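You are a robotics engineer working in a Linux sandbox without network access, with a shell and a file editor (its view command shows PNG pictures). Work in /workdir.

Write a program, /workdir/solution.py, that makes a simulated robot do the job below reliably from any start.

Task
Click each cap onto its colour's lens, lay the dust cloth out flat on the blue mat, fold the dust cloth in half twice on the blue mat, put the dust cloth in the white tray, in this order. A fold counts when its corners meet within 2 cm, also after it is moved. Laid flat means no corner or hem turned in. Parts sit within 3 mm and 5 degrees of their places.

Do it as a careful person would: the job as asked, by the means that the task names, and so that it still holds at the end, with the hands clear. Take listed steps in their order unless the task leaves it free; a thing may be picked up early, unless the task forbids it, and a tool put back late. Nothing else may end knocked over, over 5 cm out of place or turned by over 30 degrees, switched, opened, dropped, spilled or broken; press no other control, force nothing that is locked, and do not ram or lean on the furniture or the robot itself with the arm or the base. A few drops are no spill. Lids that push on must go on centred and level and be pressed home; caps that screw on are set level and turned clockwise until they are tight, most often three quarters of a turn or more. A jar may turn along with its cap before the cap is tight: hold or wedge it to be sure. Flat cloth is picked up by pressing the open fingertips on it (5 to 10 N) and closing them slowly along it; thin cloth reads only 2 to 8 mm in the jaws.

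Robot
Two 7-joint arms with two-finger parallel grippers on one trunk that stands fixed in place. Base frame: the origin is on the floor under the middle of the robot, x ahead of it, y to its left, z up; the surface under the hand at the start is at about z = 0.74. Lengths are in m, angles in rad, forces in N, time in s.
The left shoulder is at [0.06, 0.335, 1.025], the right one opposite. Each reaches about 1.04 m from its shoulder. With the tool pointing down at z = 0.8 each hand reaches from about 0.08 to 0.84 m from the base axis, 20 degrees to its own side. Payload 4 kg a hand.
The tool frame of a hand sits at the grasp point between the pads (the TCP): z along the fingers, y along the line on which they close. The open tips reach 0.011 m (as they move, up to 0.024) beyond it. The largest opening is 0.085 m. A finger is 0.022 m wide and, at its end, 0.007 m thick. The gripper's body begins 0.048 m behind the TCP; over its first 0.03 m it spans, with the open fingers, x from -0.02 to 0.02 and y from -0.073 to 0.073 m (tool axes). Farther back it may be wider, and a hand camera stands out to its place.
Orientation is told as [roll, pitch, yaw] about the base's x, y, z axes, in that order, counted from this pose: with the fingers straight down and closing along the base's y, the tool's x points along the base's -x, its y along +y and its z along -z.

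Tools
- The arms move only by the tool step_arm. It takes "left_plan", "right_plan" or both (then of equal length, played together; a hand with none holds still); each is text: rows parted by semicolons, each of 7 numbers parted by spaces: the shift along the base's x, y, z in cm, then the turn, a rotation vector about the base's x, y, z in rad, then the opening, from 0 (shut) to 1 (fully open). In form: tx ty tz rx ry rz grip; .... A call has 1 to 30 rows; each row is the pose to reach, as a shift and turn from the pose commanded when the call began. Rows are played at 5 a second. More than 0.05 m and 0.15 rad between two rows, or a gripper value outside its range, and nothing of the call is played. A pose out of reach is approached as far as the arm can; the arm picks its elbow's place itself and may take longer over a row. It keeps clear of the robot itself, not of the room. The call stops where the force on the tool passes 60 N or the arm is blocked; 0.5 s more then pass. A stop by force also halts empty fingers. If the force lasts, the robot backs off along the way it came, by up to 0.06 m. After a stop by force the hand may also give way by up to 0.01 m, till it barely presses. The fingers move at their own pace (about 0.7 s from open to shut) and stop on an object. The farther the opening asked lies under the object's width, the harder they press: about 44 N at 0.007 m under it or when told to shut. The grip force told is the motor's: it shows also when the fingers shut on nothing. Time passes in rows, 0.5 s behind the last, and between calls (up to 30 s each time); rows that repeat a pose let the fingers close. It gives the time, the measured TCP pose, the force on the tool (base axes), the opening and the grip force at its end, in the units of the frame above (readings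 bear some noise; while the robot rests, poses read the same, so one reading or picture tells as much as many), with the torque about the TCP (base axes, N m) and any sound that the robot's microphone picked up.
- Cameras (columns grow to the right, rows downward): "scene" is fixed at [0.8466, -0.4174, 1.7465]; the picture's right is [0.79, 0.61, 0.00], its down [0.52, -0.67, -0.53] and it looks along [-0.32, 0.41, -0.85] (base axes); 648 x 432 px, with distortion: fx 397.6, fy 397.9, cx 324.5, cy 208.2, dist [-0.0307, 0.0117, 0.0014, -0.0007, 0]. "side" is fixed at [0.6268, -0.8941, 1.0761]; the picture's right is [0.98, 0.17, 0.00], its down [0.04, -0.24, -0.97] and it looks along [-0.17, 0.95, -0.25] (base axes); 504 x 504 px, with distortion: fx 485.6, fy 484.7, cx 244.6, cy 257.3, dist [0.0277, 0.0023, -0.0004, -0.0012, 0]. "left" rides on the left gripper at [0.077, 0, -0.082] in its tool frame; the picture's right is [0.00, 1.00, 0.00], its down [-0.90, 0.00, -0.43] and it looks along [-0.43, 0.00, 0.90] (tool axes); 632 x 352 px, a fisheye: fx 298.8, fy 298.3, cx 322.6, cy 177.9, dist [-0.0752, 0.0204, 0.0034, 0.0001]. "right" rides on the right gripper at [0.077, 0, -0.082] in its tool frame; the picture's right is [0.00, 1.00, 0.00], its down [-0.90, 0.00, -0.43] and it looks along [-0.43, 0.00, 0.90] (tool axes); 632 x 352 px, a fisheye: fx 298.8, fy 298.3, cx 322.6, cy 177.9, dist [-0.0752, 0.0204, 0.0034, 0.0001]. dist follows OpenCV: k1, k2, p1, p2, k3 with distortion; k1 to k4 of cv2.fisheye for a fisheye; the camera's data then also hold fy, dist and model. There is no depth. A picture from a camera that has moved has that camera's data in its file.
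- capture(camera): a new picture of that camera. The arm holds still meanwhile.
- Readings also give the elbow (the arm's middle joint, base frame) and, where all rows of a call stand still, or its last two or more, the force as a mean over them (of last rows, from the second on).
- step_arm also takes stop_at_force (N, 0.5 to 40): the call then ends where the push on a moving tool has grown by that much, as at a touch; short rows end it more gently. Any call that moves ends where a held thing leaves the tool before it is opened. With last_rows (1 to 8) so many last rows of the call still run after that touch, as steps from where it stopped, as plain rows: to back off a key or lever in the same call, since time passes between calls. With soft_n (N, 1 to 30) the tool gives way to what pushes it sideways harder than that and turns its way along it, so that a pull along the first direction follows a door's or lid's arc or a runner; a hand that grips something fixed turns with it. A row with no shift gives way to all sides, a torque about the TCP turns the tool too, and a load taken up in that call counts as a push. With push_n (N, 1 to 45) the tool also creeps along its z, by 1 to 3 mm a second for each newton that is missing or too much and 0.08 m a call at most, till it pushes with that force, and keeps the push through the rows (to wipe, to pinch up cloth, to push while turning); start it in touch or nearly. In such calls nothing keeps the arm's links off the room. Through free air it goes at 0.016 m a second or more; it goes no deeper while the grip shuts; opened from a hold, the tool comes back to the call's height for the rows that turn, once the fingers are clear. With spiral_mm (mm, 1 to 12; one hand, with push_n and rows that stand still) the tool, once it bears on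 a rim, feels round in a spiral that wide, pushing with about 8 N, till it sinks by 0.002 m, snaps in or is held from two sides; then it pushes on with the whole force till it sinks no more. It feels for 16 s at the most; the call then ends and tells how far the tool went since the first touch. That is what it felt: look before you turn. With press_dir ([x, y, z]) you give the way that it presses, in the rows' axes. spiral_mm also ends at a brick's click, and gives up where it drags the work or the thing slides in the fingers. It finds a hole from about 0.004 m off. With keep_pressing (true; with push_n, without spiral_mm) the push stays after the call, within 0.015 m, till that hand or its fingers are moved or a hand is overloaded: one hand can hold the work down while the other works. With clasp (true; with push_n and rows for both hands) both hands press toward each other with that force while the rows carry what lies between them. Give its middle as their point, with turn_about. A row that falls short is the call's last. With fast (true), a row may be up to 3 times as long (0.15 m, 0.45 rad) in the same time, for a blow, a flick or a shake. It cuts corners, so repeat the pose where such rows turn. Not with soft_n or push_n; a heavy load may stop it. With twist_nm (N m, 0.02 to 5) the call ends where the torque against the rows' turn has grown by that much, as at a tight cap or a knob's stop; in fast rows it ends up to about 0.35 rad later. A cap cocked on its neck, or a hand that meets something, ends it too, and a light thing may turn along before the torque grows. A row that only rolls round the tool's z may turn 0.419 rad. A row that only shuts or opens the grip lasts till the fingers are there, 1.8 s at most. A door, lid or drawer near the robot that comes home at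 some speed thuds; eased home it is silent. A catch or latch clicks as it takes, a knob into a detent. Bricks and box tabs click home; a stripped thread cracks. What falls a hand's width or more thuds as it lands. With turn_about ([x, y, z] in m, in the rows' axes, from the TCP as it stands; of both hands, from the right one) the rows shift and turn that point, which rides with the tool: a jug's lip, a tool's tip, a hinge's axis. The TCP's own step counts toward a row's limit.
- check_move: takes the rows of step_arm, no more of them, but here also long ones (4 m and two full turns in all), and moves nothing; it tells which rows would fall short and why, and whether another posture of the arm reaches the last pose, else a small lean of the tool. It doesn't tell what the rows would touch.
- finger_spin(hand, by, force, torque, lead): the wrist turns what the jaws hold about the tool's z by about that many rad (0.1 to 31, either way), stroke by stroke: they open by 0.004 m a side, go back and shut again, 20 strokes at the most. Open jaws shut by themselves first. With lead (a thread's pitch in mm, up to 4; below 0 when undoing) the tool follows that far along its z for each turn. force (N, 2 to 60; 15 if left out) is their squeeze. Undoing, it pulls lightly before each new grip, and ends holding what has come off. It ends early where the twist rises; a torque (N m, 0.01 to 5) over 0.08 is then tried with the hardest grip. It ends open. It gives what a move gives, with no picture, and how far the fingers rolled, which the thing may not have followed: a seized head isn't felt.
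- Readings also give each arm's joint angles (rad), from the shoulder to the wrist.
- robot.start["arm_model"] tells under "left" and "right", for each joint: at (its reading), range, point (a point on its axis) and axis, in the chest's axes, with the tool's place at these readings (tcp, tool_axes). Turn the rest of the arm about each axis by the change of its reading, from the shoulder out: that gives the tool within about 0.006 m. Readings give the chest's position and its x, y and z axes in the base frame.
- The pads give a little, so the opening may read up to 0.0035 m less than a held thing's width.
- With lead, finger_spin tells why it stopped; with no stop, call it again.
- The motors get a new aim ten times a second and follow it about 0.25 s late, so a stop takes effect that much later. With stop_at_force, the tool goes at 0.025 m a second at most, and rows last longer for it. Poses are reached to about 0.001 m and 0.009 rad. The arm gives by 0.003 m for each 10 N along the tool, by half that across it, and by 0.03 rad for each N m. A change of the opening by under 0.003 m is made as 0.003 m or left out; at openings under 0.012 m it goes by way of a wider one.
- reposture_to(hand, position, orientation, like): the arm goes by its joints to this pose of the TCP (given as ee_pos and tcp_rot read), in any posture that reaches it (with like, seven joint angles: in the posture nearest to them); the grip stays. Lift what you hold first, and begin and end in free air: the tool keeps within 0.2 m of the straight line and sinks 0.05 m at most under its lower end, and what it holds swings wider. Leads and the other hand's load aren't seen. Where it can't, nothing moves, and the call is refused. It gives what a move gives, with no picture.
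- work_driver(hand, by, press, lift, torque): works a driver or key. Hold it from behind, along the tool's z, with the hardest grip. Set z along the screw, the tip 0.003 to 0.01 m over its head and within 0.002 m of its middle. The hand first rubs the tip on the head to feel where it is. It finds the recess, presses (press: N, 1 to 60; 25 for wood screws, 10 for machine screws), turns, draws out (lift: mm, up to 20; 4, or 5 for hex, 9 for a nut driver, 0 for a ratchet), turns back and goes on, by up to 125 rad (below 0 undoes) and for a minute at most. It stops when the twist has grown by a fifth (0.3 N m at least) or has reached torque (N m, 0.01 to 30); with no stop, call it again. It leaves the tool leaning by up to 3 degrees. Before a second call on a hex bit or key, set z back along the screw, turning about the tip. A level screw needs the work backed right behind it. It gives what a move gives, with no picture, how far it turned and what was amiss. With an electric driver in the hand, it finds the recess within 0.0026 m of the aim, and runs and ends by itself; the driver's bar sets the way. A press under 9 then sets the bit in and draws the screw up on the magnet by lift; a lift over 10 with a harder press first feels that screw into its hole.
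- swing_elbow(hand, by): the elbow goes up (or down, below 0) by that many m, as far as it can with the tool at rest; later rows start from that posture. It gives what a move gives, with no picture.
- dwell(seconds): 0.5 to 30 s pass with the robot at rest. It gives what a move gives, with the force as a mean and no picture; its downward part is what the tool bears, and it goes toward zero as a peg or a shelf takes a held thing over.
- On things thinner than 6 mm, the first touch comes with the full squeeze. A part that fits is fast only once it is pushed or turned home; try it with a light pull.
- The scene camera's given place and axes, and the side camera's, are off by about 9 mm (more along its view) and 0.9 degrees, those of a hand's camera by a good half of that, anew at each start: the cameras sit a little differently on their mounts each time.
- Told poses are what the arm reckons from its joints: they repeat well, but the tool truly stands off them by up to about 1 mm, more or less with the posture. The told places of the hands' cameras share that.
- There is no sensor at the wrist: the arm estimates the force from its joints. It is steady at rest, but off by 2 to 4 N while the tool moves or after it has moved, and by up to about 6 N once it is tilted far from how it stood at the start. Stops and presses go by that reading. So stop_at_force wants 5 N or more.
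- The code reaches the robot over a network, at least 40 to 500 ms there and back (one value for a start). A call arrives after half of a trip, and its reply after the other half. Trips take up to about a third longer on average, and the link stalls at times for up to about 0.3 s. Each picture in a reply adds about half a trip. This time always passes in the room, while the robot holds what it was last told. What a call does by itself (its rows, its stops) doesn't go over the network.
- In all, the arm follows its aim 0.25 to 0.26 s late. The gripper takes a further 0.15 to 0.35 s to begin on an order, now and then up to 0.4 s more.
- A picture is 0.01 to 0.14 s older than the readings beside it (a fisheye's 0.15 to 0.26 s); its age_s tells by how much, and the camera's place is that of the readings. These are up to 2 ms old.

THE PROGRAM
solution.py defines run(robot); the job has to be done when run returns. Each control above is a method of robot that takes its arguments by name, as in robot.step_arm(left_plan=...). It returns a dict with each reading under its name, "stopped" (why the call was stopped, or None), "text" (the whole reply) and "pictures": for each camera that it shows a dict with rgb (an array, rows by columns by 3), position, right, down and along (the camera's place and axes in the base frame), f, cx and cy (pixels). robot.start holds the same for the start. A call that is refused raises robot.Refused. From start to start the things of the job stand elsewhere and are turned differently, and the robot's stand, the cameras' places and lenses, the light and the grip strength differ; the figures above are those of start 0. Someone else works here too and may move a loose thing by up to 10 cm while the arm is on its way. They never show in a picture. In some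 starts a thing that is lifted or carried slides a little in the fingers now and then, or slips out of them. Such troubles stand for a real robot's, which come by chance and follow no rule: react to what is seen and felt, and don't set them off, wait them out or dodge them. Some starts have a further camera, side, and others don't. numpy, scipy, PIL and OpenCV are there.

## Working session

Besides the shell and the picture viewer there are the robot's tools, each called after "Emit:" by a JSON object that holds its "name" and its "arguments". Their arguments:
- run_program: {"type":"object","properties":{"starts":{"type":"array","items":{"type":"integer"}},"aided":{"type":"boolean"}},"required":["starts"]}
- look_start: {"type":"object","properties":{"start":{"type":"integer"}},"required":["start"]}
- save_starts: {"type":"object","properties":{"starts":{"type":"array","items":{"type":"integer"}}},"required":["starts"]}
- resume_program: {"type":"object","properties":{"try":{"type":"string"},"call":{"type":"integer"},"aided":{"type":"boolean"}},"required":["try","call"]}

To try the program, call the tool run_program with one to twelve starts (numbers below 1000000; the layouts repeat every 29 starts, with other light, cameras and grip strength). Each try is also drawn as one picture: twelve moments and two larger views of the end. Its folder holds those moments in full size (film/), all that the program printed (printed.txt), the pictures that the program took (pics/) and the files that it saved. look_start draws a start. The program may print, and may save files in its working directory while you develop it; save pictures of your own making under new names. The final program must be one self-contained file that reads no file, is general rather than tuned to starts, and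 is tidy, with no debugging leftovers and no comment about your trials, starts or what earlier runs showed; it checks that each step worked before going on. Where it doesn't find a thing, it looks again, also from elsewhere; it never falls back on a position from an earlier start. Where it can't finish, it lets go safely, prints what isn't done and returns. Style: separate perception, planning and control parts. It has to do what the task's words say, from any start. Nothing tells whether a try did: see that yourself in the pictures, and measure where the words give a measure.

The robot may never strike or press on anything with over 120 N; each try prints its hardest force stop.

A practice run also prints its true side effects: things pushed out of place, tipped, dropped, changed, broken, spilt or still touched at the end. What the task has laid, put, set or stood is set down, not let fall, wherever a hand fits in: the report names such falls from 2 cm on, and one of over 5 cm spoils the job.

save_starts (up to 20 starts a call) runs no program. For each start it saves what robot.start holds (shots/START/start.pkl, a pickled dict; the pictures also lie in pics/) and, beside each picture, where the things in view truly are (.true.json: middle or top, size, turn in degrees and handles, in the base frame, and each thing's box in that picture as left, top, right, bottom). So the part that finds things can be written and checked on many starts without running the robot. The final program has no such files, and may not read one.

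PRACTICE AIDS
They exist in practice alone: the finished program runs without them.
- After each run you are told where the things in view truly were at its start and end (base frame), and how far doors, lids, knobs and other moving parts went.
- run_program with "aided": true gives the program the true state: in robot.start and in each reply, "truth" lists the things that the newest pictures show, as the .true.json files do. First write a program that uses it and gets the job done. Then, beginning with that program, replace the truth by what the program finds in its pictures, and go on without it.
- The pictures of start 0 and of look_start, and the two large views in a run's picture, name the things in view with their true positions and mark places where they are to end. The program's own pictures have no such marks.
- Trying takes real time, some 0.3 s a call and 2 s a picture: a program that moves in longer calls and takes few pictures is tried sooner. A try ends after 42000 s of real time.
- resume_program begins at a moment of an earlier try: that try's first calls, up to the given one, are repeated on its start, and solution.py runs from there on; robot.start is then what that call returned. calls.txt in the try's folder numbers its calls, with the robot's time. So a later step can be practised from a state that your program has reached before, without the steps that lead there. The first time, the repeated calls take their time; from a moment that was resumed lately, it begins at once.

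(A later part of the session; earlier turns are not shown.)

```bash
cd /workdir; cat src/10_see.py src/12_table.py src/16_cloth.py src/18_tray.py src/20_kin.py src/21_survey.py
```

```text
# ---------------------------------------------------------------------------
# Perception: cameras
# ---------------------------------------------------------------------------

# Hue range in degrees, least saturation, least brightness, and the RGB weights that bring it out.
PAINTS = {
    "purple": (250, 310, 0.16, 0.2, (0, -1, 1)),
    "red": (340, 372, 0.25, 0.25, (1, -1.3, 0.3)),
    "yellow": (43, 72, 0.36, 0.4, (0, 1, -1)),
    "green": (100, 170, 0.18, 0.15, (-1, 1, 0)),
    "blue": (205, 235, 0.44, 0.3, (-1, 0, 1)),
    "mat": (195, 245, 0.14, 0.15, (-1, 0, 1)),
    "table": (26, 100, 0.03, 0.42, (1, 0, -1)),
    "cloth": (-10, 48, 0.46, 0.2, (1, -0.2, -0.8)),
    "warm": (-25, 62, 0.18, 0.2, (1, -0.2, -0.8)),
}
CAP_COLOURS = ("purple", "red", "yellow", "green", "blue")


class View:
    """A picture and its camera, whose told place is corrected by a mount (shift and turn)."""

    def __init__(self, picture, mount):
        self.rgb = picture["rgb"]  # DEV
        self.smooth = cv2.GaussianBlur(np.float32(picture["rgb"]) / 255, (0, 0), 0.6)
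        self.hsv = cv2.cvtColor(self.smooth, cv2.COLOR_RGB2HSV)
        self.mount = mount
        self.told_place = np.array(picture["position"], float)
        self.told_axes = Rotation.from_matrix(np.array([picture[k] for k in ("right", "down", "along")]).T).as_matrix()
        self.focal = np.array([picture["f"], picture.get("fy", picture["f"])])
        self.middle = np.array([picture["cx"], picture["cy"]])
        self.matrix = np.array([[self.focal[0], 0, self.middle[0]], [0, self.focal[1], self.middle[1]], [0, 0, 1]])
        self.fisheye = picture.get("model") == "fisheye"
        self.dist = np.array(picture.get("dist", [0] * 5), float)
        value = self.hsv[..., 2]
        self.brightness = value / np.percentile(np.append(value[self.paint("table")], 0.6), 60)

    def frame(self, mount=None):
        mount = self.mount if mount is None else mount
        return self.told_place + self.told_axes @ mount[:3], self.told_axes @ turn(mount[3:])

    def bearings(self, pixels):
        """Unit rays through pixels, in the camera's own axes."""
        undistort = cv2.fisheye.undistortPoints if self.fisheye else cv2.undistortPoints
        flat = undistort(np.asarray(pixels, float).reshape(-1, 1, 2), self.matrix, self.dist).reshape(-1, 2)
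        rays = np.column_stack([flat, np.ones(len(flat))])
        return rays / np.linalg.norm(rays, axis=1, keepdims=True)

    def on_level(self, bearings, z, mount=None):
        """Where rays meet the level z."""
        place, axes = self.frame(mount)
        rays = bearings @ axes.T
        return place[:2] + rays[:, :2] * ((z - place[2]) / np.minimum(rays[:, 2:], -0.02))

    def project(self, points):
        place, axes = self.frame()
        x, y, z = np.moveaxis((np.asarray(points, float) - place) @ axes, -1, 0)
        k = self.dist
        if self.fisheye:
            radius = np.maximum(np.hypot(x, y), 1e-9)
            angle = np.minimum(np.arctan2(radius, z), 1.5)
            scale = angle * np.polyval([*k[::-1], 1], angle ** 2) / radius
            x, y = x * scale, y * scale
        else:
            x, y = x / np.maximum(z, 1e-3), y / np.maximum(z, 1e-3)
            r2 = x * x + y * y
            scale = np.polyval([k[4], k[1], k[0], 1], r2)
            x, y = (x * scale + 2 * k[2] * x * y + k[3] * (r2 + 2 * x * x),
                    y * scale + 2 * k[3] * x * y + k[2] * (r2 + 2 * y * y))
        return np.stack([x, y], -1) * self.focal + self.middle

    def paint(self, name):
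        """The pixels of a named colour."""
        low, high, saturation, brightness, _ = PAINTS[name]
        hue = (self.hsv[..., 0] - low) % 360
        return (hue <= high - low) & (self.hsv[..., 1] >= saturation) & (self.hsv[..., 2] >= brightness)

    def edges(self, name):
        """The edges of a named colour, to a fraction of a pixel."""
        return edges(self.smooth @ np.float32(PAINTS[name][4]))


def edges(level, contrast=0.08):
    """Where an image passes the middle between its highs and lows nearby."""
    window = np.ones((7, 7), np.uint8)
    high, low = cv2.dilate(level, window), cv2.erode(level, window)
    level = level - (high + low) / 2
    found = []
    for step in ((0, 1), (1, 0)):
        ahead = np.roll(level, np.negative(step), (0, 1))
        crossing = (level * ahead < 0) & (high - low > contrast) & (np.abs(level - ahead) > 0.1 * (high - low))
        rows, columns = np.nonzero(crossing[:-1, :-1])
        share = level[rows, columns] / (level[rows, columns] - ahead[rows, columns])
        found.append(np.column_stack([columns + share * step[1], rows + share * step[0]]))
    return np.vstack(found)


class Chart:
    """A square grid over a part of the table: rows along x, columns along y."""

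    def __init__(self, low, high, cell):
        self.low, self.cell = np.array(low, float), cell
        self.xy = np.stack(np.meshgrid(*(np.arange(a, b, cell) for a, b in zip(low, high)), indexing="ij"), -1)

    def draw(self, view, image, z):
        """An image of a view as it would look from straight above, were all of it at the level z."""
        pixels = view.project(np.dstack([self.xy, np.full(self.xy.shape[:2], z)])).astype(np.float32)
        return cv2.remap(image.astype(np.float32), pixels[..., 0], pixels[..., 1], cv2.INTER_LINEAR)

    def place(self, cells):
        return self.low + self.cell * np.asarray(cells, float)

    def read(self, image, xy):
        cells = np.moveaxis((np.asarray(xy, float) - self.low) / self.cell, -1, 0)
        return ndimage.map_coordinates(image.astype(np.float32), cells.reshape(2, -1), order=1).reshape(cells.shape[1:])


def grown(mask, pixels):
    size = 2 * abs(pixels) + 1
    change = cv2.dilate if pixels > 0 else cv2.erode
    return change(mask.astype(np.uint8), cv2.getStructuringElement(cv2.MORPH_ELLIPSE, (size, size))) > 0


def patches(mask, least=1):
    """The connected parts of a mask, the largest first."""
    count, labels, stats, _ = cv2.connectedComponentsWithStats(mask.astype(np.uint8))
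    sizes = stats[1:, cv2.CC_STAT_AREA]
    return [labels == k + 1 for k in np.argsort(-sizes) if sizes[k] >= least]


def within(mask, pixels):
    columns, rows = np.round(pixels).astype(int).T
    return mask[rows.clip(0, mask.shape[0] - 1), columns.clip(0, mask.shape[1] - 1)]


# ---------------------------------------------------------------------------
# Perception: the mat and the cameras' mounts
# ---------------------------------------------------------------------------

class Rectangle(namedtuple("Rectangle", "x y yaw length width")):
    @property
    def middle(self):
        return np.array([self.x, self.y])

    @property
    def axes(self):
        return np.array([heading(self.yaw), heading(self.yaw + np.pi / 2)])

    @property
    def corners(self):
        signs = np.array([[-1, -1], [1, -1], [1, 1], [-1, 1]])
        return self.middle + (signs * [self.length / 2, self.width / 2]) @ self.axes

    def outside(self, xy):
        """How far points lie outside it; below 0 inside."""
        return (np.abs((xy - self.middle) @ self.axes.T) - [self.length / 2, self.width / 2]).max(-1)

    @classmethod
    def around(cls, xy):
        """The smallest one round some points, with its length along the side nearest to x."""
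        middle, size, degrees = cv2.minAreaRect(np.float32(xy) * 1000)
        quarters = round(degrees / 90)
        length, width = size[::-1] if quarters % 2 else size
        return cls(middle[0] / 1000, middle[1] / 1000, np.radians(degrees - 90 * quarters), length / 1000, width / 1000)


def rough_mat(views):
    """The largest area of the mat's colour that the views show on the table."""
    chart = Chart((0.3, -0.9), (1.1, 0.9), 0.005)
    seen = np.max([chart.draw(view, grown(view.paint("mat"), -1), MAT_Z) for view in views], 0) > 0.5
    found = patches(grown(grown(seen, -3), 3), 2000)
    if not found:
        raise Trouble("the blue mat is not in sight")
    return Rectangle.around(chart.xy[found[0]])


def mat_border(view, mat):
    """Rays to where the mat meets the bare table."""
    pixels = view.edges("mat")
    beside_table = grown(grown(view.paint("table"), -1), 4) & ~grown(grown(view.paint("cloth"), -1), 5)
    pixels = pixels[within(grown(grown(view.paint("mat"), -2), 5) & beside_table, pixels)]
    rays = view.bearings(pixels)
    xy = view.on_level(rays, MAT_Z)
    place = view.frame()[0]
    steep = np.linalg.norm(xy - place[:2], axis=1) < 1.4 * (place[2] - MAT_Z)
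    return rays[steep & (np.abs(mat.outside(xy)) < 0.04)][::2]


def calibrate(views, mat, doubt=0.01):
    """Fits one camera's mount so that all its views agree on a mat, known to within some doubt; gives the mat."""
    borders = [mat_border(view, mat) for view in views]

    def errors(guess):
        mount, shape = guess[:6], Rectangle(*guess[6:])
        gaps = [np.minimum(*(shape.outside(view.on_level(rays, z, mount)) for z in (TABLE_Z, MAT_Z)))
                for view, rays in zip(views, borders)]
        return np.concatenate(gaps)

    spread = [0.005, 0.005, 0.008] + [0.009] * 3 + [doubt * share for share in (1, 1, 2, 1.5, 1.5)]
    guess = fit(errors, [0] * 6 + list(mat), spread, narrowing(0.02, 0.001))
    views[0].mount[:] = guess[:6]
    DEBUG.update(cal=np.median(np.abs(errors(guess))), n=[len(b) for b in borders])  # DEV
    return Rectangle(*guess[6:])



def table_front(views, mat):
    """The x of the table's front edge: where the colour next changes on the way from the mat to the robot."""
    front = mat.x - mat.length / 2
    chart = Chart((front - 0.07, mat.y - mat.width / 2), (front - 0.003, mat.y + mat.width / 2), 0.001)
    change = 0
    for view in views:
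        place = view.frame()[0]
        if abs(place[0] - front) < place[2] - TABLE_Z:
            seen = chart.draw(view, view.smooth, TABLE_Z)
            on_table = (chart.draw(view, view.paint("table"), TABLE_Z)[-5:] > 0.99).all(0) & seen.any(2).all(0)
            steps = np.linalg.norm(ndimage.gaussian_filter1d(seen, 1, axis=0, order=1), axis=2)
            change = change + np.minimum(steps[:, on_table], 0.02).sum(1)
    DEBUG["front"] = change  # DEV
    return chart.low[0] + chart.cell * np.argmax(change[:-4]) if np.max(change) > 1 else None


# ---------------------------------------------------------------------------
# Perception: the cloth
# ---------------------------------------------------------------------------

CLOTH_SIZE = np.array([0.398, 0.298])
# A corner of an outline: the azimuths of its edges, counter-clockwise ahead and behind, and how far from square it is.
Corner = namedtuple("Corner", "xy ahead behind flaw")


def cloth_and_bare(view, mat):
    """The pixels that show the cloth, and those that show what it lies on. On the mat, all that is warm is cloth."""
    rows, columns = view.hsv.shape[:2]
    coarse = view.on_level(view.bearings(np.mgrid[2:columns:4, 2:rows:4].T), MAT_Z)
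    on_mat = cv2.resize(mat.outside(coarse).reshape(-1, (columns + 1) // 4), (columns, rows)) < -0.006
    blue = view.paint("mat")
    lit = view.hsv[..., 2] > 0.7 * np.median(np.append(view.hsv[..., 2][blue & on_mat], 0.4))
    table = view.paint("table") & (view.hsv[..., 1] < 0.33) & ~on_mat
    return view.paint("cloth") | view.paint("warm") & on_mat & lit, (blue | table) & lit


def cloth_rim(view, mat):
    """The exact points where a view shows the cloth ending on what it lies on."""
    cloth, bare = cloth_and_bare(view, mat)
    pixels = view.edges("cloth")
    pixels = pixels[within(grown(cloth, 3) & grown(bare, 4), pixels)]
    return view.on_level(view.bearings(pixels), MAT_Z + 0.002) if len(pixels) else np.zeros((0, 2))


def to_middle(rim, xy, outward):
    """The way from a place near an edge of the cloth, along that edge, to its middle; None where its ends do not show."""
    axes = Rectangle(0, 0, outward, 0, 0).axes
    out, along = axes @ (rim - xy).T
    ends = [along[(np.abs(out + 0.012) < 0.016) & (way * along > 0.08)] for way in (1, -1)]
    DEBUG["ends"] = [np.median(end) for end in ends if len(end)]  # DEV
    return axes[1] * np.mean([np.median(end) for end in ends]) if min(map(len, ends)) > 5 else None


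class Outline:
    """The cloth's outline from above, as some views agree on it."""

    def __init__(self, views, mat):
        self.mat = mat
        self.chart = chart = Chart(mat.middle - [0.36, 0.42], mat.middle + [0.26, 0.62], 0.002)
        drawn = np.max([chart.draw(view, np.dstack(cloth_and_bare(view, mat)), MAT_Z) for view in views], 0)
        found = patches(grown(grown((drawn[..., 0] > 0.3) & (drawn[..., 1] < 0.8), -1), 1), 1500)
        if not found:
            raise Trouble("the cloth is not in sight")
        self.mask = ndimage.binary_fill_holes(grown(grown(found[0], 2), -2))
        self.area = self.mask.sum() * chart.cell ** 2
        self.depths = chart.cell * np.where(self.mask, ndimage.distance_transform_edt(self.mask) - 0.5,
                                            0.5 - ndimage.distance_transform_edt(~self.mask))
        cells = max(cv2.findContours(np.uint8(self.mask), cv2.RETR_EXTERNAL, cv2.CHAIN_APPROX_NONE)[0], key=len)
        self.border = evenly(chart.place(cells[:, 0, ::-1]), chart.cell)
        rim = np.vstack([cloth_rim(view, mat) for view in views])
        self.rim = rim[np.abs(self.depth(rim)) < 0.005]

    def depth(self, xy):
        """How far points lie inside the outline; below 0 outside."""
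        return self.chart.read(self.depths, np.clip(xy, self.chart.xy[0, 0], self.chart.xy[-1, -1]))

    def corners(self):
        """The outline's points that may be corners of the cloth, in counter-clockwise order."""
        ahead, behind = (np.roll(self.border, shift, 0) - self.border for shift in (-10, 10))
        angles = (np.arctan2(*behind.T[::-1]) - np.arctan2(*ahead.T[::-1])) % (2 * np.pi)
        sharpest = (angles == ndimage.minimum_filter1d(angles, 17, mode="wrap")) & (angles < 2.25)
        found = []
        for index in np.nonzero(sharpest)[0]:
            sides = [line_through(self.border[(index + way * np.arange(3, 15)) % len(angles)]) for way in (1, -1)]
            (first, ahead, bent), (second, behind, more_bent) = sides
            share = np.linalg.lstsq(np.array([ahead, -behind]).T, second - first, rcond=None)[0][0]
            xy = first + share * ahead
            if np.linalg.norm(xy - self.border[index]) > 0.008:
                xy = self.border[index]
            skew = abs(wrap(azimuth(behind) - azimuth(ahead) - np.pi / 2))
            found.append(Corner(xy, azimuth(ahead), azimuth(behind), skew + 200 * (bent + more_bent)))
        return found

    def sheet(self, size, guess=None, beyond=0.0):
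        """The rectangle of about this size that fits the part of the outline beyond some x."""
        guess = guess or Rectangle.around(self.border)
        rim = self.rim[self.rim[:, 0] > beyond]
        return Rectangle(*fit(lambda values: Rectangle(*values).outside(rim), [*guess[:3], *size],
                              [0.02, 0.02, 0.1, 0.01, 0.01], narrowing(0.02, 0.002)))

    def corner_near(self, xy, radius, flaw=9.0):
        """The squarest corner near a place, or None."""
        near = [corner for corner in self.corners() if np.linalg.norm(corner.xy - xy) < radius and corner.flaw < flaw]
        return min(near, key=lambda corner: corner.flaw, default=None)

    def least_spans(self, corners):
        """The least length and the least width between facing points of the edges that join four corners."""
        count = len(self.border)
        ends = [np.linalg.norm(self.border - xy, axis=1).argmin() for xy in corners]
        sides = [self.border[np.int32(first + np.linspace(0.04, 0.96, 24) * ((last - first) % count)) % count]
                 for first, last in zip(ends, np.roll(ends, -1))]
        return np.array([np.linalg.norm(sides[k] - sides[k + 2][::-1], axis=1).min() for k in (1, 0)])

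    def flat_corners(self):
        """The cloth's corners if it lies flat on the mat, lengthwise, with nothing turned in; else None."""
        corners = [self.corner_near(xy, 0.025, 0.55) for xy in self.sheet(CLOTH_SIZE).corners]
        DEBUG["flat"] = ["%.2f" % k.flaw if k else "-" for k in corners]  # DEV
        if None in corners:
            return None
        corners = np.array([corner.xy for corner in corners])
        DEBUG["flat"] += [self.least_spans(corners), self.mat.outside(corners).max()]  # DEV
        flat = np.all(self.least_spans(corners) > CLOTH_SIZE - [0.008, 0.012]) and self.mat.outside(corners).max() < 0.002
        return corners if flat else None

    def matches(self, view, xy, radius):
        """Whether a later view, also one from close by, shows the cloth round a place as it was."""
        cloth, bare = (mask[::4, ::4].ravel() for mask in cloth_and_bare(view, self.mat))
        rays = view.bearings(np.argwhere(np.ones(view.hsv[::4, ::4, 0].shape))[:, ::-1] * 4)
        depths = [self.depth(view.on_level(rays, MAT_Z + height)) for height in (0, 0.01, 0.02, 0.03)]
        near = np.linalg.norm(view.on_level(rays, MAT_Z) - xy, axis=1) < radius
        wrong = cloth & (np.max(depths, 0) < -0.007) | bare & (depths[0] > 0.007)
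        DEBUG["match"] = "%.3f" % ((wrong & near).sum() / ((cloth | bare) & near).sum())  # DEV
        return (wrong & near).sum() < 0.03 * ((cloth | bare) & near).sum()


def evenly(loop, spacing):
    """A closed line smoothed, turned counter-clockwise and evenly spaced."""
    loop = ndimage.gaussian_filter1d(loop, 1, axis=0, mode="wrap")
    if cv2.contourArea(np.float32(loop), oriented=True) < 0:
        loop = loop[::-1]
    loop = np.vstack([loop, loop[:1]])
    way = np.append(0, np.cumsum(np.linalg.norm(np.diff(loop, axis=0), axis=1)))
    return np.column_stack([np.interp(np.arange(0, way[-1], spacing), way, values) for values in loop.T])


def line_through(points):
    """The middle of some points, their direction from the first to the last, and their scatter across it."""
    middle = points.mean(0)
    _, spreads, (way, _) = np.linalg.svd(points - middle)
    return middle, way * np.sign(way @ (points[-1] - points[0])), spreads[1] / np.sqrt(len(points))


# ---------------------------------------------------------------------------
# Perception: the tray
# ---------------------------------------------------------------------------

TRAY_SIZE = (0.265, 0.215)
TRAY_FLOOR_Z = 0.744
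TRAY_RIM_Z = 0.77


def whiteness(view, mat):
    """How much less yellow than the table round the mat each pixel is; 0 for what is dark, blue or orange."""
    red, green, blue = cv2.split(view.smooth + 0.01)
    tint = np.log(2 * blue / (red + green))
    chart = Chart(mat.middle - 0.3, mat.middle + 0.3, 0.004)
    strip = (np.abs(mat.outside(chart.xy) - 0.009) < 0.004) & (chart.draw(view, view.paint("table"), TABLE_Z) > 0.99)
    if strip.sum() < 20:
        return np.zeros_like(tint)
    tint -= np.median(chart.draw(view, tint, TABLE_Z)[strip])
    return tint.clip(0) * (tint < 0.5) * (view.brightness > 0.55)


def find_tray(view, mat):
    """The white box beside the mat, and the share of its outline that the view confirms."""
    white = whiteness(view, mat)
    chart = Chart(mat.middle + [-0.28, 0.1], mat.middle + [0.28, 0.75], 0.004)
    seen = (chart.draw(view, white, TRAY_RIM_Z) > 0.1) & (mat.outside(chart.xy) > 0)
    found = patches(grown(grown(seen, -3), 3), 0.3 * np.prod(TRAY_SIZE) / chart.cell ** 2)
    if not found:
        return None, 0
    rough = Rectangle.around(chart.xy[found[0]])
    pixels = edges(np.minimum(white, 0.25), 0.09)
    pixels = pixels[within(grown(view.paint("table") & (white < 0.06), 3), pixels)]
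    rays = view.bearings(pixels)
    rays = rays[np.abs(rough.outside(view.on_level(rays, TRAY_RIM_Z))) < 0.05]
    levels = [view.on_level(rays, z) for z in np.linspace(TABLE_Z, TRAY_RIM_Z, 4)]

    def errors(guess):
        return np.min([Rectangle(*guess).outside(xy) for xy in levels], 0)

    tray = Rectangle(*fit(errors, [*rough[:3], *TRAY_SIZE], [0.03, 0.03, 0.1, 0.001, 0.001], narrowing(0.03, 0.002)))
    confirmed = levels[-1][np.abs(errors(tray)) < 0.004] - tray.middle
    sectors = np.bincount((np.arctan2(*confirmed.T) % (2 * np.pi) * 12 / np.pi).astype(int), minlength=24)
    return tray, np.mean(sectors >= 4)

# ---------------------------------------------------------------------------
# Planning: hand poses
# ---------------------------------------------------------------------------

TOOL_DOWN = np.diag([-1.0, 1.0, -1.0])
SHOULDER = {"left": np.array([0.06, 0.335, 1.025]), "right": np.array([0.06, -0.335, 1.025])}
UPPER_ARM, FOREARM = 0.42, 0.315
WRIST_BACK = 0.309
WRIST_REACH = 0.718
WRIST_SLACK = 0.2
TIP_AHEAD = 0.024
FINGER_HALF_WIDTH = 0.011
FULL_OPENING = 0.085
# Balls (x, y, z, radius) in the tool frame that enclose a hand, its camera and its wrist.
HAND_BALLS = np.array([
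    [0, 0, 0.008, 0.016], [0, 0.035, -0.035, 0.022], [0, -0.035, -0.035, 0.022],
    [0, 0.045, -0.07, 0.022], [0, -0.045, -0.07, 0.022], [0, 0, -0.11, 0.042],
    [0, 0, -0.16, 0.042], [0, 0, -0.21, 0.042], [0, 0, -0.26, 0.046], [0, 0, -0.309, 0.058],
    [0.085, 0, -0.098, 0.024], [0.058, 0.03, -0.155, 0.025], [0.058, -0.03, -0.155, 0.025],
    [-0.04, 0, -0.11, 0.026]])


def tool(yaw, tilt=0.0):
    """Tool axes at a yaw; a positive tilt points the fingers away from the camera's side."""
    return turn(yaw * UP) @ turn([0, -tilt, 0]) @ TOOL_DOWN


def leaned(R, toward, angle):
    """The axes R leaned so that the fingers point toward an azimuth."""
    return turn(angle * np.array([np.sin(toward), -np.cos(toward), 0])) @ R


def wrist_distance(hand, tcp, R):
    return np.linalg.norm(tcp - WRIST_BACK * R[:, 2] - SHOULDER[hand])


def in_reach(hand, tips, R, limit=WRIST_REACH):
    """R, leaned about the fingertips as little as the arm's reach demands."""
    axis = unit(np.cross(R[:, 2], tips - SHOULDER[hand]))
    for angle in np.arange(0, 1.6, 0.01):
        leaning = turn(angle * axis) @ R
        if wrist_distance(hand, tips - TIP_AHEAD * leaning[:, 2], leaning) <= limit:
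            return leaning
    return leaning


def tip_ahead(grip):
    """How far the fingertips reach beyond the TCP at an opening."""
    return TIP_AHEAD - 0.013 * grip ** 2


def tips_of(pose):
    return pose.p + TIP_AHEAD * pose.R[:, 2]


def tips_at(hand, xy, height, R, grip=0.0, floor=MAT_Z, limit=WRIST_REACH):
    """The pose with the shut fingertips over xy, their lowest edge at a height over the floor."""
    R = in_reach(hand, point(xy, floor + height), R, limit)
    edge = FINGER_HALF_WIDTH * abs(R[2, 0]) + 0.007 * abs(R[2, 1])
    return Pose(point(xy, floor + height + edge) - TIP_AHEAD * R[:, 2], R, grip)


def balls(pose):
    return pose.p + HAND_BALLS[:, :3] @ pose.R.T


def hand_gap(first, second):
    """The clearance between two hands."""
    apart = np.linalg.norm(balls(first)[:, None] - balls(second)[None], axis=2)
    return float((apart - HAND_BALLS[:, 3, None] - HAND_BALLS[None, :, 3]).min())


def swing_and_roll(first, second):
    """The turn that aligns two tools' fingers, and the roll about the fingers that then remains."""
    axis = np.cross(first[:, 2], second[:, 2])
    swing = axis * np.arctan2(np.linalg.norm(axis), first[:, 2] @ second[:, 2]) / max(np.linalg.norm(axis), 1e-9)
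    rest = (turn(swing) @ first).T @ second
    return swing, float(np.arctan2(rest[1, 0], rest[0, 0]))


def between(first, second, share, roll=None):
    swing, shortest = swing_and_roll(first.R, second.R)
    R = turn(share * swing) @ first.R @ turn(share * (shortest if roll is None else roll) * UP)
    return Pose(first.p + share * (second.p - first.p), R, second.grip)


def winding(hand, pose):
    """How far a pose rolls the wrist from its stop (0 to 2 pi), where the camera faces the raised elbow."""
    wrist = pose.p - WRIST_BACK * pose.R[:, 2]
    way = unit(wrist - SHOULDER[hand])
    span = min(np.linalg.norm(wrist - SHOULDER[hand]), UPPER_ARM + FOREARM)
    along = (UPPER_ARM ** 2 - FOREARM ** 2 + span ** 2) / (2 * span)
    elbow = SHOULDER[hand] + along * way + np.sqrt(max(UPPER_ARM ** 2 - along ** 2, 0)) * unit(UP - way * way[2])
    return -azimuth((elbow - wrist) @ pose.R) % (2 * np.pi)


def survey_poses(mat):
    """For each hand, poses that show its side of the mat, and what stands there, from four sides."""
    front = mat.x - mat.length / 2
    stops = {"left": [(0.12, -0.05, 0.20, 0.6), (0.18, -0.05, 0.29, np.pi / 2),
                      (0.15, -0.01, 0.19, np.pi), (0.15, 0.05, 0.28, 4.5)],
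             "right": [(0.16, 0.075, 0.25, -0.7), (0.20, 0.115, 0.17, -np.pi / 2),
                       (0.20, 0.035, 0.25, np.pi), (0.19, 0.035, 0.18, np.pi / 2)]}
    return {hand: [Pose(np.array([front + ahead, mat.y + side * (mat.width / 2 + out), TABLE_Z + height]), tool(yaw), 1)
                   for ahead, out, height, yaw in stops[hand]] for hand, side in zip(HANDS, (1, -1))}


def search_poses(mat, near):
    """Poses from which the right hand looks for a lost thing: round a place first, then farther afield."""
    front = mat.x - mat.length / 2
    side = mat.y - mat.width / 2
    places = [near, near, (front + 0.2, side - 0.1), (front + 0.1, side - 0.3), (front + 0.15, side + 0.1)]
    yaws = [-np.pi / 2, np.pi / 2, np.pi, -np.pi / 2, -np.pi / 2]
    return [Pose(np.array([np.clip(x, front, front + 0.2), y, TABLE_Z + 0.24]), tool(yaw), 1) for (x, y), yaw in zip(places, yaws)]
```

```bash
cd /workdir; cat src/14_caps.py src/22_capplan.py src/40_capjob.py exp/c3.py; cat dev/zoom.py dev/lg.sh; cat runs/055_start3/log.txt
```

```text
# ---------------------------------------------------------------------------
# Perception: caps and lenses
# ---------------------------------------------------------------------------

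CAP_HEIGHT = 0.012
EDGE_SHADE = 0.001
Cap = namedtuple("Cap", "xy radius")


def off_cylinder(view, rays, xy, radius, bottom, top):
    """How far rays pass outside an upright cylinder; below 0 where they hit it."""
    first, last = view.on_level(rays, top), view.on_level(rays, bottom)
    way = last - first
    share = (((xy - first) * way).sum(1) / np.maximum((way * way).sum(1), 1e-12)).clip(0, 1)
    return np.linalg.norm(first + share[:, None] * way - xy, axis=1) - radius


def fit_cap(view, pixels, middle, radius, play):
    """The cap at a known level whose outline some edge pixels follow, and how much of it they cover."""
    rays = view.bearings(pixels)

    def errors(guess):
        return off_cylinder(view, rays, guess[:2], guess[2], middle[2], middle[2] + CAP_HEIGHT)

    found = fit(errors, [*middle[:2], radius], [0.01, 0.01, play], narrowing(0.008, 0.0008, 8))
    on_outline = view.on_level(rays[np.abs(errors(found)) < 0.001], middle[2] + CAP_HEIGHT / 2) - found[:2]
    sectors = np.bincount((np.arctan2(*on_outline.T) % (2 * np.pi) * 12 / np.pi).astype(int), minlength=24)
    return Cap(found[:2], found[2] + EDGE_SHADE), np.mean(sectors >= 2)


def find_caps(view, colour, lenses):
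    """The round, cap-sized things of a colour that lie on the table, the roundest first."""
    found = []
    pixels = view.edges(colour)
    for patch in patches(view.paint(colour), 60):
        patch = ndimage.binary_fill_holes(patch)
        rim = pixels[within(grown(patch, 3) & ~grown(patch, -3), pixels)]
        if len(rim) < 30:
            continue
        rays = view.bearings(rim)
        outline = view.on_level(rays, TABLE_Z + CAP_HEIGHT)
        on_lens = any(np.mean(np.minimum(*lens.off_parts(view, rays)) < 0.004) > 0.5 for lens in lenses)
        if on_lens or not 0.02 < np.ptp(outline, axis=0).max() < 0.075:
            continue
        cap, covered = fit_cap(view, rim, point(outline.mean(0), TABLE_Z), 0.018, 0.01)
        if 0.012 < cap.radius < 0.025 and covered > 0.7:
            found.append((-covered, len(found), cap))
    return [cap for _, _, cap in sorted(found)]


def cap_near(view, colour, middle, radius):
    """Where a cap is that should have the middle of its underside near a point, or None."""
    def near(pixels, margin):
        rays = view.bearings(pixels)
        return pixels[off_cylinder(view, rays, middle[:2], radius, middle[2], middle[2] + CAP_HEIGHT) < margin]

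    painted = near(np.argwhere(view.paint(colour))[:, ::-1], 0) if view.paint(colour).any() else []
    rim = near(view.edges(colour), 0.01)
    if len(painted) < 200 or len(rim) < 60:
        return None
    cap, covered = fit_cap(view, rim, middle, radius - EDGE_SHADE, 0.0003)
    DEBUG["held"] = "%d %.2f" % (len(painted), covered)  # DEV
    return point(cap.xy, middle[2]) if covered > 0.35 else None


def clutter(views, chart):
    """Where none of the views shows bare table."""
    bare = np.zeros(chart.xy.shape[:2], bool)
    for view in views:
        seen = chart.draw(view, view.smooth, TABLE_Z)
        tint = seen / np.maximum(seen.sum(2, keepdims=True), 1e-6)
        likely = chart.draw(view, view.paint("table"), TABLE_Z) > 0.99
        if likely.sum() > 500:
            bare |= likely & (np.linalg.norm(tint - np.median(tint[likely], axis=0), axis=2) < 0.035)
    return grown(grown(~bare, -1), 1)


class Lens(namedtuple("Lens", "x y shoulder band barrel band_height barrel_height")):
    """A coloured band, whose top is the shoulder, with the narrower dark barrel standing on it."""

    @property
    def xy(self):
        return np.array([self.x, self.y])

    @property
    def top(self):
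        return self.shoulder + self.barrel_height

    def off_parts(self, view, rays):
        return (off_cylinder(view, rays, self.xy, self.band, self.shoulder - self.band_height, self.shoulder),
                off_cylinder(view, rays, self.xy, self.barrel, self.shoulder, self.top))


def rough_lens(views, colour, chart, allowed):
    """The ring of a colour, dark within and bare without, on which the views agree best."""
    masks = [np.dstack([view.paint(colour), (view.brightness < 0.7) & ~view.paint("table"), view.paint("table")])
             for view in views]
    offset = np.hypot(*np.mgrid[-16:17, -16:17]) * chart.cell
    best = (0.03, None)
    for z in np.arange(TABLE_Z + 0.02, TABLE_Z + 0.07, 0.005):
        coloured, dark, bare = cv2.split(np.mean([chart.draw(view, mask, z) for view, mask in zip(views, masks)], 0))
        for radius in (0.012, 0.014, 0.016, 0.018, 0.02, 0.022):
            ring, disc, beyond = (np.float32(part) / part.sum() for part in (
                np.abs(offset - radius) < 0.002, offset < radius - 0.003, np.abs(offset - radius - 0.006) < 0.002))
            score = (cv2.filter2D(coloured, -1, ring) * cv2.filter2D(dark, -1, disc) ** 2
                     * cv2.filter2D(bare, -1, beyond) * allowed)
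            if score.max() > best[0]:
                xy = chart.place(np.unravel_index(score.argmax(), score.shape))
                best = (score.max(), Lens(*xy, z, radius + 0.002, radius - 0.002, 0.006, 0.01))
    DEBUG.setdefault("ring", []).append(best[0])  # DEV
    return best[1]


def fit_lens(views, colour, lens, spread):
    """The lens whose band and barrel match the edges of its colour."""
    for inward, loose in ((0.004, 0.004), (0.001, 0.0015)):
        borders = []
        for view in views:
            pixels = view.edges(colour)
            rays = view.bearings(pixels[within(grown(view.paint(colour), 2), pixels)])
            band, barrel = lens.off_parts(view, rays)
            borders.append(rays[(band < inward + 0.002) & (barrel > -inward)])

        def errors(guess):
            band, barrel = np.hstack([Lens(*guess).off_parts(view, rays) for view, rays in zip(views, borders)])
            return np.where(np.abs(band) < np.abs(barrel), band, barrel)

        lens = Lens(*fit(errors, lens, spread, narrowing(loose, 0.001, 8)))
    DEBUG["lens"] = (np.median(np.abs(errors(lens))), len(errors(lens)))  # DEV
    return lens


def find_lenses(views, chart, mat):
    """The lenses by colour. Blue comes last, as the glass of every lens is bluish."""
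    found = {}
    allowed = mat.outside(chart.xy) > 0.015
    for colour in CAP_COLOURS:
        lens = rough_lens(views, colour, chart, allowed)
        if lens:
            found[colour] = fit_lens(views, colour, lens, [0.004, 0.004, 0.008, 0.003, 0.003, 0.001, 0.001])
            allowed &= np.linalg.norm(chart.xy - lens.xy, axis=2) > 0.035
    return found


def agreed_cap(views, colour, lenses):
    """The cap that most of the views show at one place; of equals, the one seen last."""
    sightings = [cap for view in views[::-1] for cap in find_caps(view, colour, lenses)]
    if not sightings:
        return None
    alike = max(([other for other in sightings if np.linalg.norm(other.xy - cap.xy) < 0.008] for cap in sightings), key=len)
    return Cap(np.median([cap.xy for cap in alike], 0), np.median([cap.radius for cap in alike]))


def cap_seat(view, colour, lens):
    """Whether a lens, seen from near by and aslant, is "bare" or has its cap "proud" or "home"."""
    top = cap_near(view, colour, point(lens.xy, lens.shoulder), lens.band)
    facing = azimuth(view.frame()[0][:2] - lens.xy)

    def flank(angle):
        heights = lens.shoulder + np.arange(-0.002, 0.009, 0.0005)
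        side = lens.xy + lens.band * heading(facing + angle)
        values = ndimage.uniform_filter1d(within(view.brightness, view.project([point(side, z) for z in heights])), 3)
        return values.min() / values.max()

    lid = view.project([point(lens.xy + 0.5 * lens.band * heading(k), lens.top + 0.003) for k in range(6)])
    bright, closed = np.median(within(view.brightness, lid)), [flank(angle) for angle in (-0.8, 0, 0.8)]
    DEBUG["seat"] = (top is not None and top[:2] - lens.xy, "bright %.2f closed %.2f %.2f %.2f" % (bright, *closed))  # DEV
    if top is None or max(closed) < 0.5 and bright < 0.6:
        return "bare"
    return "home" if min(closed) > 0.5 else "proud"


# ---------------------------------------------------------------------------
# Planning: how to hold a cap
# ---------------------------------------------------------------------------

CAP_TILT = 0.25
CAP_PLAY = 0.007


class Obstacles:
    """What stands on the table besides the caps: low clutter, the lenses, and tall things behind them."""

    def __init__(self, chart, cluttered, lenses, caps):
        self.chart, self.lenses = chart, lenses
        for cap in caps:
            cluttered = cluttered & (np.linalg.norm(chart.xy - cap.xy, axis=2) > cap.radius + 0.005)
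        behind = chart.xy[..., 0] > max(lens.x for lens in lenses) + 0.065
        self.to_low = ndimage.distance_transform_edt(~cluttered) * chart.cell
        self.to_tall = ndimage.distance_transform_edt(~(cluttered & behind)) * chart.cell

    def clearance(self, middles, radii, caps):
        """The least clearance of some balls from these things and some caps."""
        xy = middles[:, :2]
        charted = np.clip(xy, self.chart.xy[0, 0], self.chart.xy[-1, -1])
        sides = [(self.chart.read(self.to_low, charted), TABLE_Z + 0.035),
                 (self.chart.read(self.to_tall, charted), TABLE_Z + 0.26)]
        sides += [(np.linalg.norm(xy - lens.xy, axis=1) - lens.band, lens.top + 0.004) for lens in self.lenses]
        sides += [(np.linalg.norm(xy - cap.xy, axis=1) - cap.radius, TABLE_Z + 0.02) for cap in caps]
        return min((np.hypot(side.clip(0), (middles[:, 2] - top).clip(0)) - radii).min() for side, top in sides)


def finger_balls(grip):
    """Balls (x, y, z, radius) in the tool frame round the fingers at an opening."""
    half = grip * FULL_OPENING / 2
    pads = [[x, half + 0.004, z, 0.005] for x in (-0.007, 0, 0.007) for z in (0.017, 0.005)]
    one = np.array(pads + [[0, half + 0.008, -0.01, 0.012], [0, half + 0.014, -0.03, 0.016]])
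    return np.vstack([one, one * [1, -1, 1, 1]])


def cap_pose(middle, yaw, grip):
    """The pose in which the fingers hold a cap whose underside is at this point."""
    R = tool(yaw, CAP_TILT)
    lowest = FINGER_HALF_WIDTH * np.sin(CAP_TILT) + 0.001
    return Pose(middle + lowest * UP - tip_ahead(grip) * R[:, 2], R, grip)


def cap_grip(cap):
    return 2 * (cap.radius + CAP_PLAY) / FULL_OPENING


def pressing_pose(top, yaw):
    """The pose with the shut fingertips flat on a point."""
    return Pose(top + TIP_AHEAD * UP, tool(yaw), 0)


def best_yaw(hand, pose_at, clearance, wound):
    """The yaw whose pose keeps the hand clear and in reach, and rolls the wrist little from a winding."""
    def merit(yaw):
        pose = pose_at(yaw)
        shape = np.vstack([finger_balls(pose.grip), HAND_BALLS[3:]])
        roll = winding(hand, pose)
        reach = WRIST_REACH - wrist_distance(hand, point(pose.p, TABLE_Z + 0.1), pose.R)
        room = clearance(pose.p + shape[:, :3] @ pose.R.T, shape[:, 3])
        return (min(room, 0.008) + 5 * min(reach, 0) + 0.05 * min(abs(wrap(roll)) - 0.45, 0)
                - 0.001 * abs(roll - wound))

    yaw = max(np.arange(-np.pi, np.pi, 0.1), key=merit)
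    DEBUG["yaw"] = "yaw %.1f merit %.0f" % (yaw, 1000 * merit(yaw))  # DEV
    return yaw


# ---------------------------------------------------------------------------
# Control: the caps
# ---------------------------------------------------------------------------

DOWNWARD = [0, 0, -1]


class Capping:
    """The right hand puts each cap on its lens."""

    hand = "right"

    def __init__(self, arms, site):
        self.arms, self.mat = arms, site.mats[self.hand]
        front, side = self.mat.x - self.mat.length / 2, self.mat.y - self.mat.width / 2
        chart = Chart((front - 0.03, side - 0.4), (front + 0.44, side + 0.03), 0.002)
        views = site.views[self.hand][1:]
        self.lenses = find_lenses(views, chart, self.mat)
        if len(self.lenses) < len(CAP_COLOURS):
            site.visit({self.hand: search_poses(self.mat, (front + 0.1, side - 0.05))[:3]})
            self.lenses = {**find_lenses(site.views[self.hand][-3:], chart, self.mat), **self.lenses}
        if not self.lenses:
            raise Trouble("the lenses are not in sight")
        lenses = list(self.lenses.values())
        self.caps = {colour: cap for colour in CAP_COLOURS if (cap := agreed_cap(views, colour, lenses))}
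        self.obstacles = Obstacles(chart, clutter(views, chart) & (chart.xy[..., 0] > front), lenses, self.caps.values())
        self.carry_z = max(lens.top for lens in lenses) + 0.018

    def cap_all(self):
        """Gives the colours that are left undone."""
        return [colour for colour in CAP_COLOURS if colour not in self.lenses or not self.cap(colour)]

    def cap(self, colour):
        for _ in range(8):
            try:
                self.put_on(colour, self.pick(colour))
                return True
            except Trouble as trouble:
                print(f"{colour} cap: {trouble}")
                self.rise()
        return False

    def move(self, pose, **options):
        return self.arms.follow([{self.hand: pose}], **options)

    def set_grip(self, grip):
        self.move(self.arms.pose(self.hand)._replace(grip=grip))

    def look(self):
        return self.arms.look(self.hand)[0]

    def rise(self):
        now = self.arms.pose(self.hand)
        self.move(now._replace(p=point(now.p, max(now.p[2], self.carry_z + TIP_AHEAD + 0.003))))

    def yaw_for(self, colour, pose_at):
        others = [cap for name, cap in self.caps.items() if name != colour]
        return best_yaw(self.hand, pose_at, lambda *shape: self.obstacles.clearance(*shape, others),
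                        self.arms.winding(self.hand))

    def search(self, colour):
        """Looks from above, and from several places, for a cap that is not where it was."""
        self.rise()
        near = self.caps.pop(colour).xy if colour in self.caps else self.lenses[colour].xy
        poses = search_poses(self.mat, near)
        poses[:2] = sorted(poses[:2], key=lambda pose: abs(winding(self.hand, pose) - self.arms.winding(self.hand)))
        for pose in poses:
            self.arms.travel({self.hand: pose})
            view = self.look()
            self.caps.update({name: found[0] for name in [*self.caps, colour]
                              if (found := find_caps(view, name, self.lenses.values()))})
            if colour in self.caps:
                return
        raise Trouble("it is not in sight")

    def pick(self, colour):
        """Takes a cap from the table; gives the middle of its underside in the tool frame."""
        if colour not in self.caps:
            self.search(colour)
        cap = self.caps[colour]
        grip, middle = cap_grip(cap), point(cap.xy, TABLE_Z)
        yaw = self.yaw_for(colour, lambda yaw: cap_pose(middle, yaw, grip))
        log(colour, cap, DEBUG["yaw"])  # DEV
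        self.arms.travel({self.hand: cap_pose(point(cap.xy, self.carry_z), yaw, grip)})
        offset = self.grasp(colour, middle, yaw)
        if offset is None:
            self.search(colour)
            raise Trouble("it was not between the fingers")
        self.rise()
        return offset

    def grasp(self, colour, middle, yaw):
        """Lowers the open fingers round a cap and shuts them if it is still there."""
        cap = self.caps[colour]
        down = cap_pose(middle, yaw, 2 * cap.radius / FULL_OPENING)._replace(grip=cap_grip(cap))
        self.move(down._replace(p=down.p + 0.025 * UP))
        self.move(down, stop_at_force=8)
        middle = middle + max(0, self.arms.pose(self.hand).p[2] - down.p[2] - 0.001) * UP
        there = cap_near(self.look(), colour, middle, cap.radius)
        log(" grasp", middle, there, DEBUG.get("held"))  # DEV
        if there is None or np.linalg.norm(there - middle) > 0.005:
            return None
        self.set_grip(0)
        there = cap_near(self.look(), colour, middle, cap.radius)
        if there is None or abs(self.arms.width(self.hand) - 2 * cap.radius) > 0.004:
            self.set_grip(down.grip)
            return None
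        pose = self.arms.pose(self.hand)
        return (there - pose.p) @ pose.R

    def put_on(self, colour, offset):
        """Carries the held cap to its lens and clicks it on."""
        lens, cap = self.lenses[colour], self.caps[colour]
        grip = cap_grip(cap)
        R = tool(self.yaw_for(colour, lambda yaw: cap_pose(point(lens.xy, lens.top + 0.015), yaw, grip)), CAP_TILT)
        above = point(lens.xy, self.carry_z)
        self.arms.travel({self.hand: Pose(above - R @ offset, R, 0)})
        there = cap_near(self.look(), colour, above, cap.radius)
        log(" carry", DEBUG["yaw"], "slid", there is not None and there - above, DEBUG["held"], self.arms.width(self.hand))  # DEV
        if self.arms.width(self.hand) < cap.radius:
            self.search(colour)
            raise Trouble("it left the fingers on the way")
        if there is None or np.linalg.norm(there - above) > 0.0035:
            self.put_back(colour, offset)
            raise Trouble("it has slid in the fingers")
        snaps = self.arms.snaps
        if not self.seat(lens, R, offset):
            self.put_back(colour, offset)
            raise Trouble("it did not find its seat")
        self.set_grip(grip)
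        self.rise()
        if self.arms.snaps == snaps:
            self.press_home(colour)
        seat = cap_seat(self.look(), colour, lens)
        log(" seat", self.arms.snaps - snaps, seat, DEBUG["seat"], true_cap(self.arms, colour))  # DEV
        if seat == "home" or seat == "proud" and self.arms.snaps > snaps:
            del self.caps[colour]
        elif seat == "proud":
            self.take_off(colour)
            raise Trouble("it sat askew")
        else:
            self.search(colour)
            raise Trouble("it is not on its lens")

    def seat(self, lens, R, offset):
        """Feels for the barrel with the held cap; tells whether the cap has sunk over it."""
        for _ in range(2):
            self.move(Pose(point(lens.xy, lens.top + 0.003) - R @ offset, R, 0))
            self.arms.play({self.hand: [self.arms.pose(self.hand)] * 12}, push_n=14, press_dir=DOWNWARD, spiral_mm=5)
            depth = lens.top - (self.arms.pose(self.hand).p + R @ offset)[2]
            log(" push depth %.4f" % depth, self.arms.force(self.hand)[2], [l[-28:] for l in self.arms.reading["text"].splitlines() if "went since" in l], str(self.arms.reading["stopped"])[30:75])  # DEV
            if depth > 0.005:
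                return True
        return False

    def put_back(self, colour, offset):
        """Sets the held cap down where it was first taken from, which levels it again."""
        self.rise()
        middle, grip = point(self.caps[colour].xy, TABLE_Z), cap_grip(self.caps[colour])
        R = tool(self.yaw_for(colour, lambda yaw: cap_pose(middle, yaw, grip)), CAP_TILT)
        self.arms.travel({self.hand: Pose(point(middle, self.carry_z) - R @ offset, R, 0)})
        self.move(Pose(middle + 0.025 * UP - R @ offset, R, 0))
        self.move(Pose(middle - 0.004 * UP - R @ offset, R, 0), stop_at_force=8)
        self.set_grip(grip)
        self.search(colour)

    def take_off(self, colour):
        """Lifts a cap that sits askew off its lens and sets it down."""
        lens, grip = self.lenses[colour], cap_grip(self.caps[colour])
        middle = point(lens.xy, lens.shoulder + 0.004)
        pose = cap_pose(middle, self.yaw_for(colour, lambda yaw: cap_pose(middle + 0.025 * UP, yaw, grip)), grip)
        self.arms.travel({self.hand: pose._replace(p=pose.p + 0.04 * UP)})
        self.move(pose, stop_at_force=8)
        self.set_grip(0)
        self.put_back(colour, (middle - pose.p) @ pose.R)

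    def press_home(self, colour):
        """Presses on a cap with the shut fingertips, harder each time, till it snaps."""
        lens, snaps = self.lenses[colour], self.arms.snaps
        top = point(lens.xy, lens.shoulder + CAP_HEIGHT + 0.002)
        yaw = self.yaw_for(colour, lambda yaw: pressing_pose(top + 0.015 * UP, yaw))
        self.set_grip(0)
        self.arms.travel({self.hand: pressing_pose(top + 0.015 * UP, yaw)})
        self.move(pressing_pose(top - 0.01 * UP, yaw), stop_at_force=8)
        self.arms.play({self.hand: [self.arms.pose(self.hand)] * 10}, push_n=45, press_dir=DOWNWARD, keep_pressing=True)
        log(" press", self.arms.snaps - snaps, self.arms.force(self.hand) / 1000, self.arms.pose(self.hand).p - top)  # DEV
        if self.arms.snaps == snaps:
            now = self.arms.pose(self.hand)
            self.arms.follow([{self.hand: now._replace(p=now.p - 0.0035 * UP)}], step=0.001)
            log(" more", self.arms.snaps - snaps, self.arms.force(self.hand) / 1000, self.arms.pose(self.hand).p - top)  # DEV
        self.move(pressing_pose(top + 0.02 * UP, yaw))
        self.move(cap_pose(top + 0.025 * UP, yaw, 1))

def run(robot):
    A=Arms(robot); S=Site(A); print('undone',Capping(A,S).cap_all())
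import sys,glob,cv2,numpy as np
sys.path.insert(0,'/workdir/dev')
from lib import *
# zoom.py cols size run_start:cam:index[:x,y,half] ... : the picture round a place on the table
ims=[];lab=[]; size=int(sys.argv[2])
for a in sys.argv[3:]:
    r,cam,k,*rest=a.split(':'); f=sorted(glob.glob(f'/workdir/runs/{r}/pics/*{cam}.png'))[int(k)]
    x,y,h=map(float,rest[0].split(',')) if rest else (0.58,-0.03,0.16)
    v=View(load(f),np.zeros(6)); P=v.project(np.array([[x+i*h,y+j*h,0.745] for i in(-1,1) for j in(-1,1)]))
    c=v.project(np.array([x,y,0.75])); n=int(np.ptp(P,axis=0).mean()); im=cv2.getRectSubPix(cv2.imread(f),(n,n),tuple(map(float,c)))
    ims.append(cv2.resize(im,(size,size),interpolation=cv2.INTER_CUBIC)); lab.append(r+' '+f.split('/')[-1][:-4])
montage(ims,int(sys.argv[1]),'/workdir/v/m1.png',1,lab)
#!/bin/bash
# lg.sh run [grep-v pattern]
for d in /workdir/runs/$1_start*; do echo "== ${d##*start}"; grep -v "${2:-^$}" $d/log.txt | cut -c1-${3:-200}; done
site 157.3000 (050_start3 054_start3)
VARIANT 0 {}
 CLOTH half t158 [502 -135 746] [404 144 721] 21:4 30:5 open 0.52 top 0.769
half [534 42 409 198 301] [503 -135]
 scoop overhang 0.0354 (r c1 w2.7 [-10.1 -0.1 -18.5]) ([571 191 755] [418 139 748])
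 CLOTH flipped t181 [510 -147 747] [507 -135 769] 10:25 20:27 21:3 30:4 31:23 32:24 open 0.24 top 0.774
((0.0035 [-3.4 -0.2 3.8]) (0.0027 [3.1 1.7 2.8])) (r c2 w2.7 [-11.0 -0.9 -19.3])
 CLOTH released t185 [501 -147 746] [487 -140 776] 10:34 20:27 21:8 30:4 31:32 32:26 open 0.26 top 0.776
 CLOTH overview t194 [501 -147 743] [482 -151 751] 10:21 20:19 21:4 30:4 31:21 32:19 open 0.26 top 0.768
```

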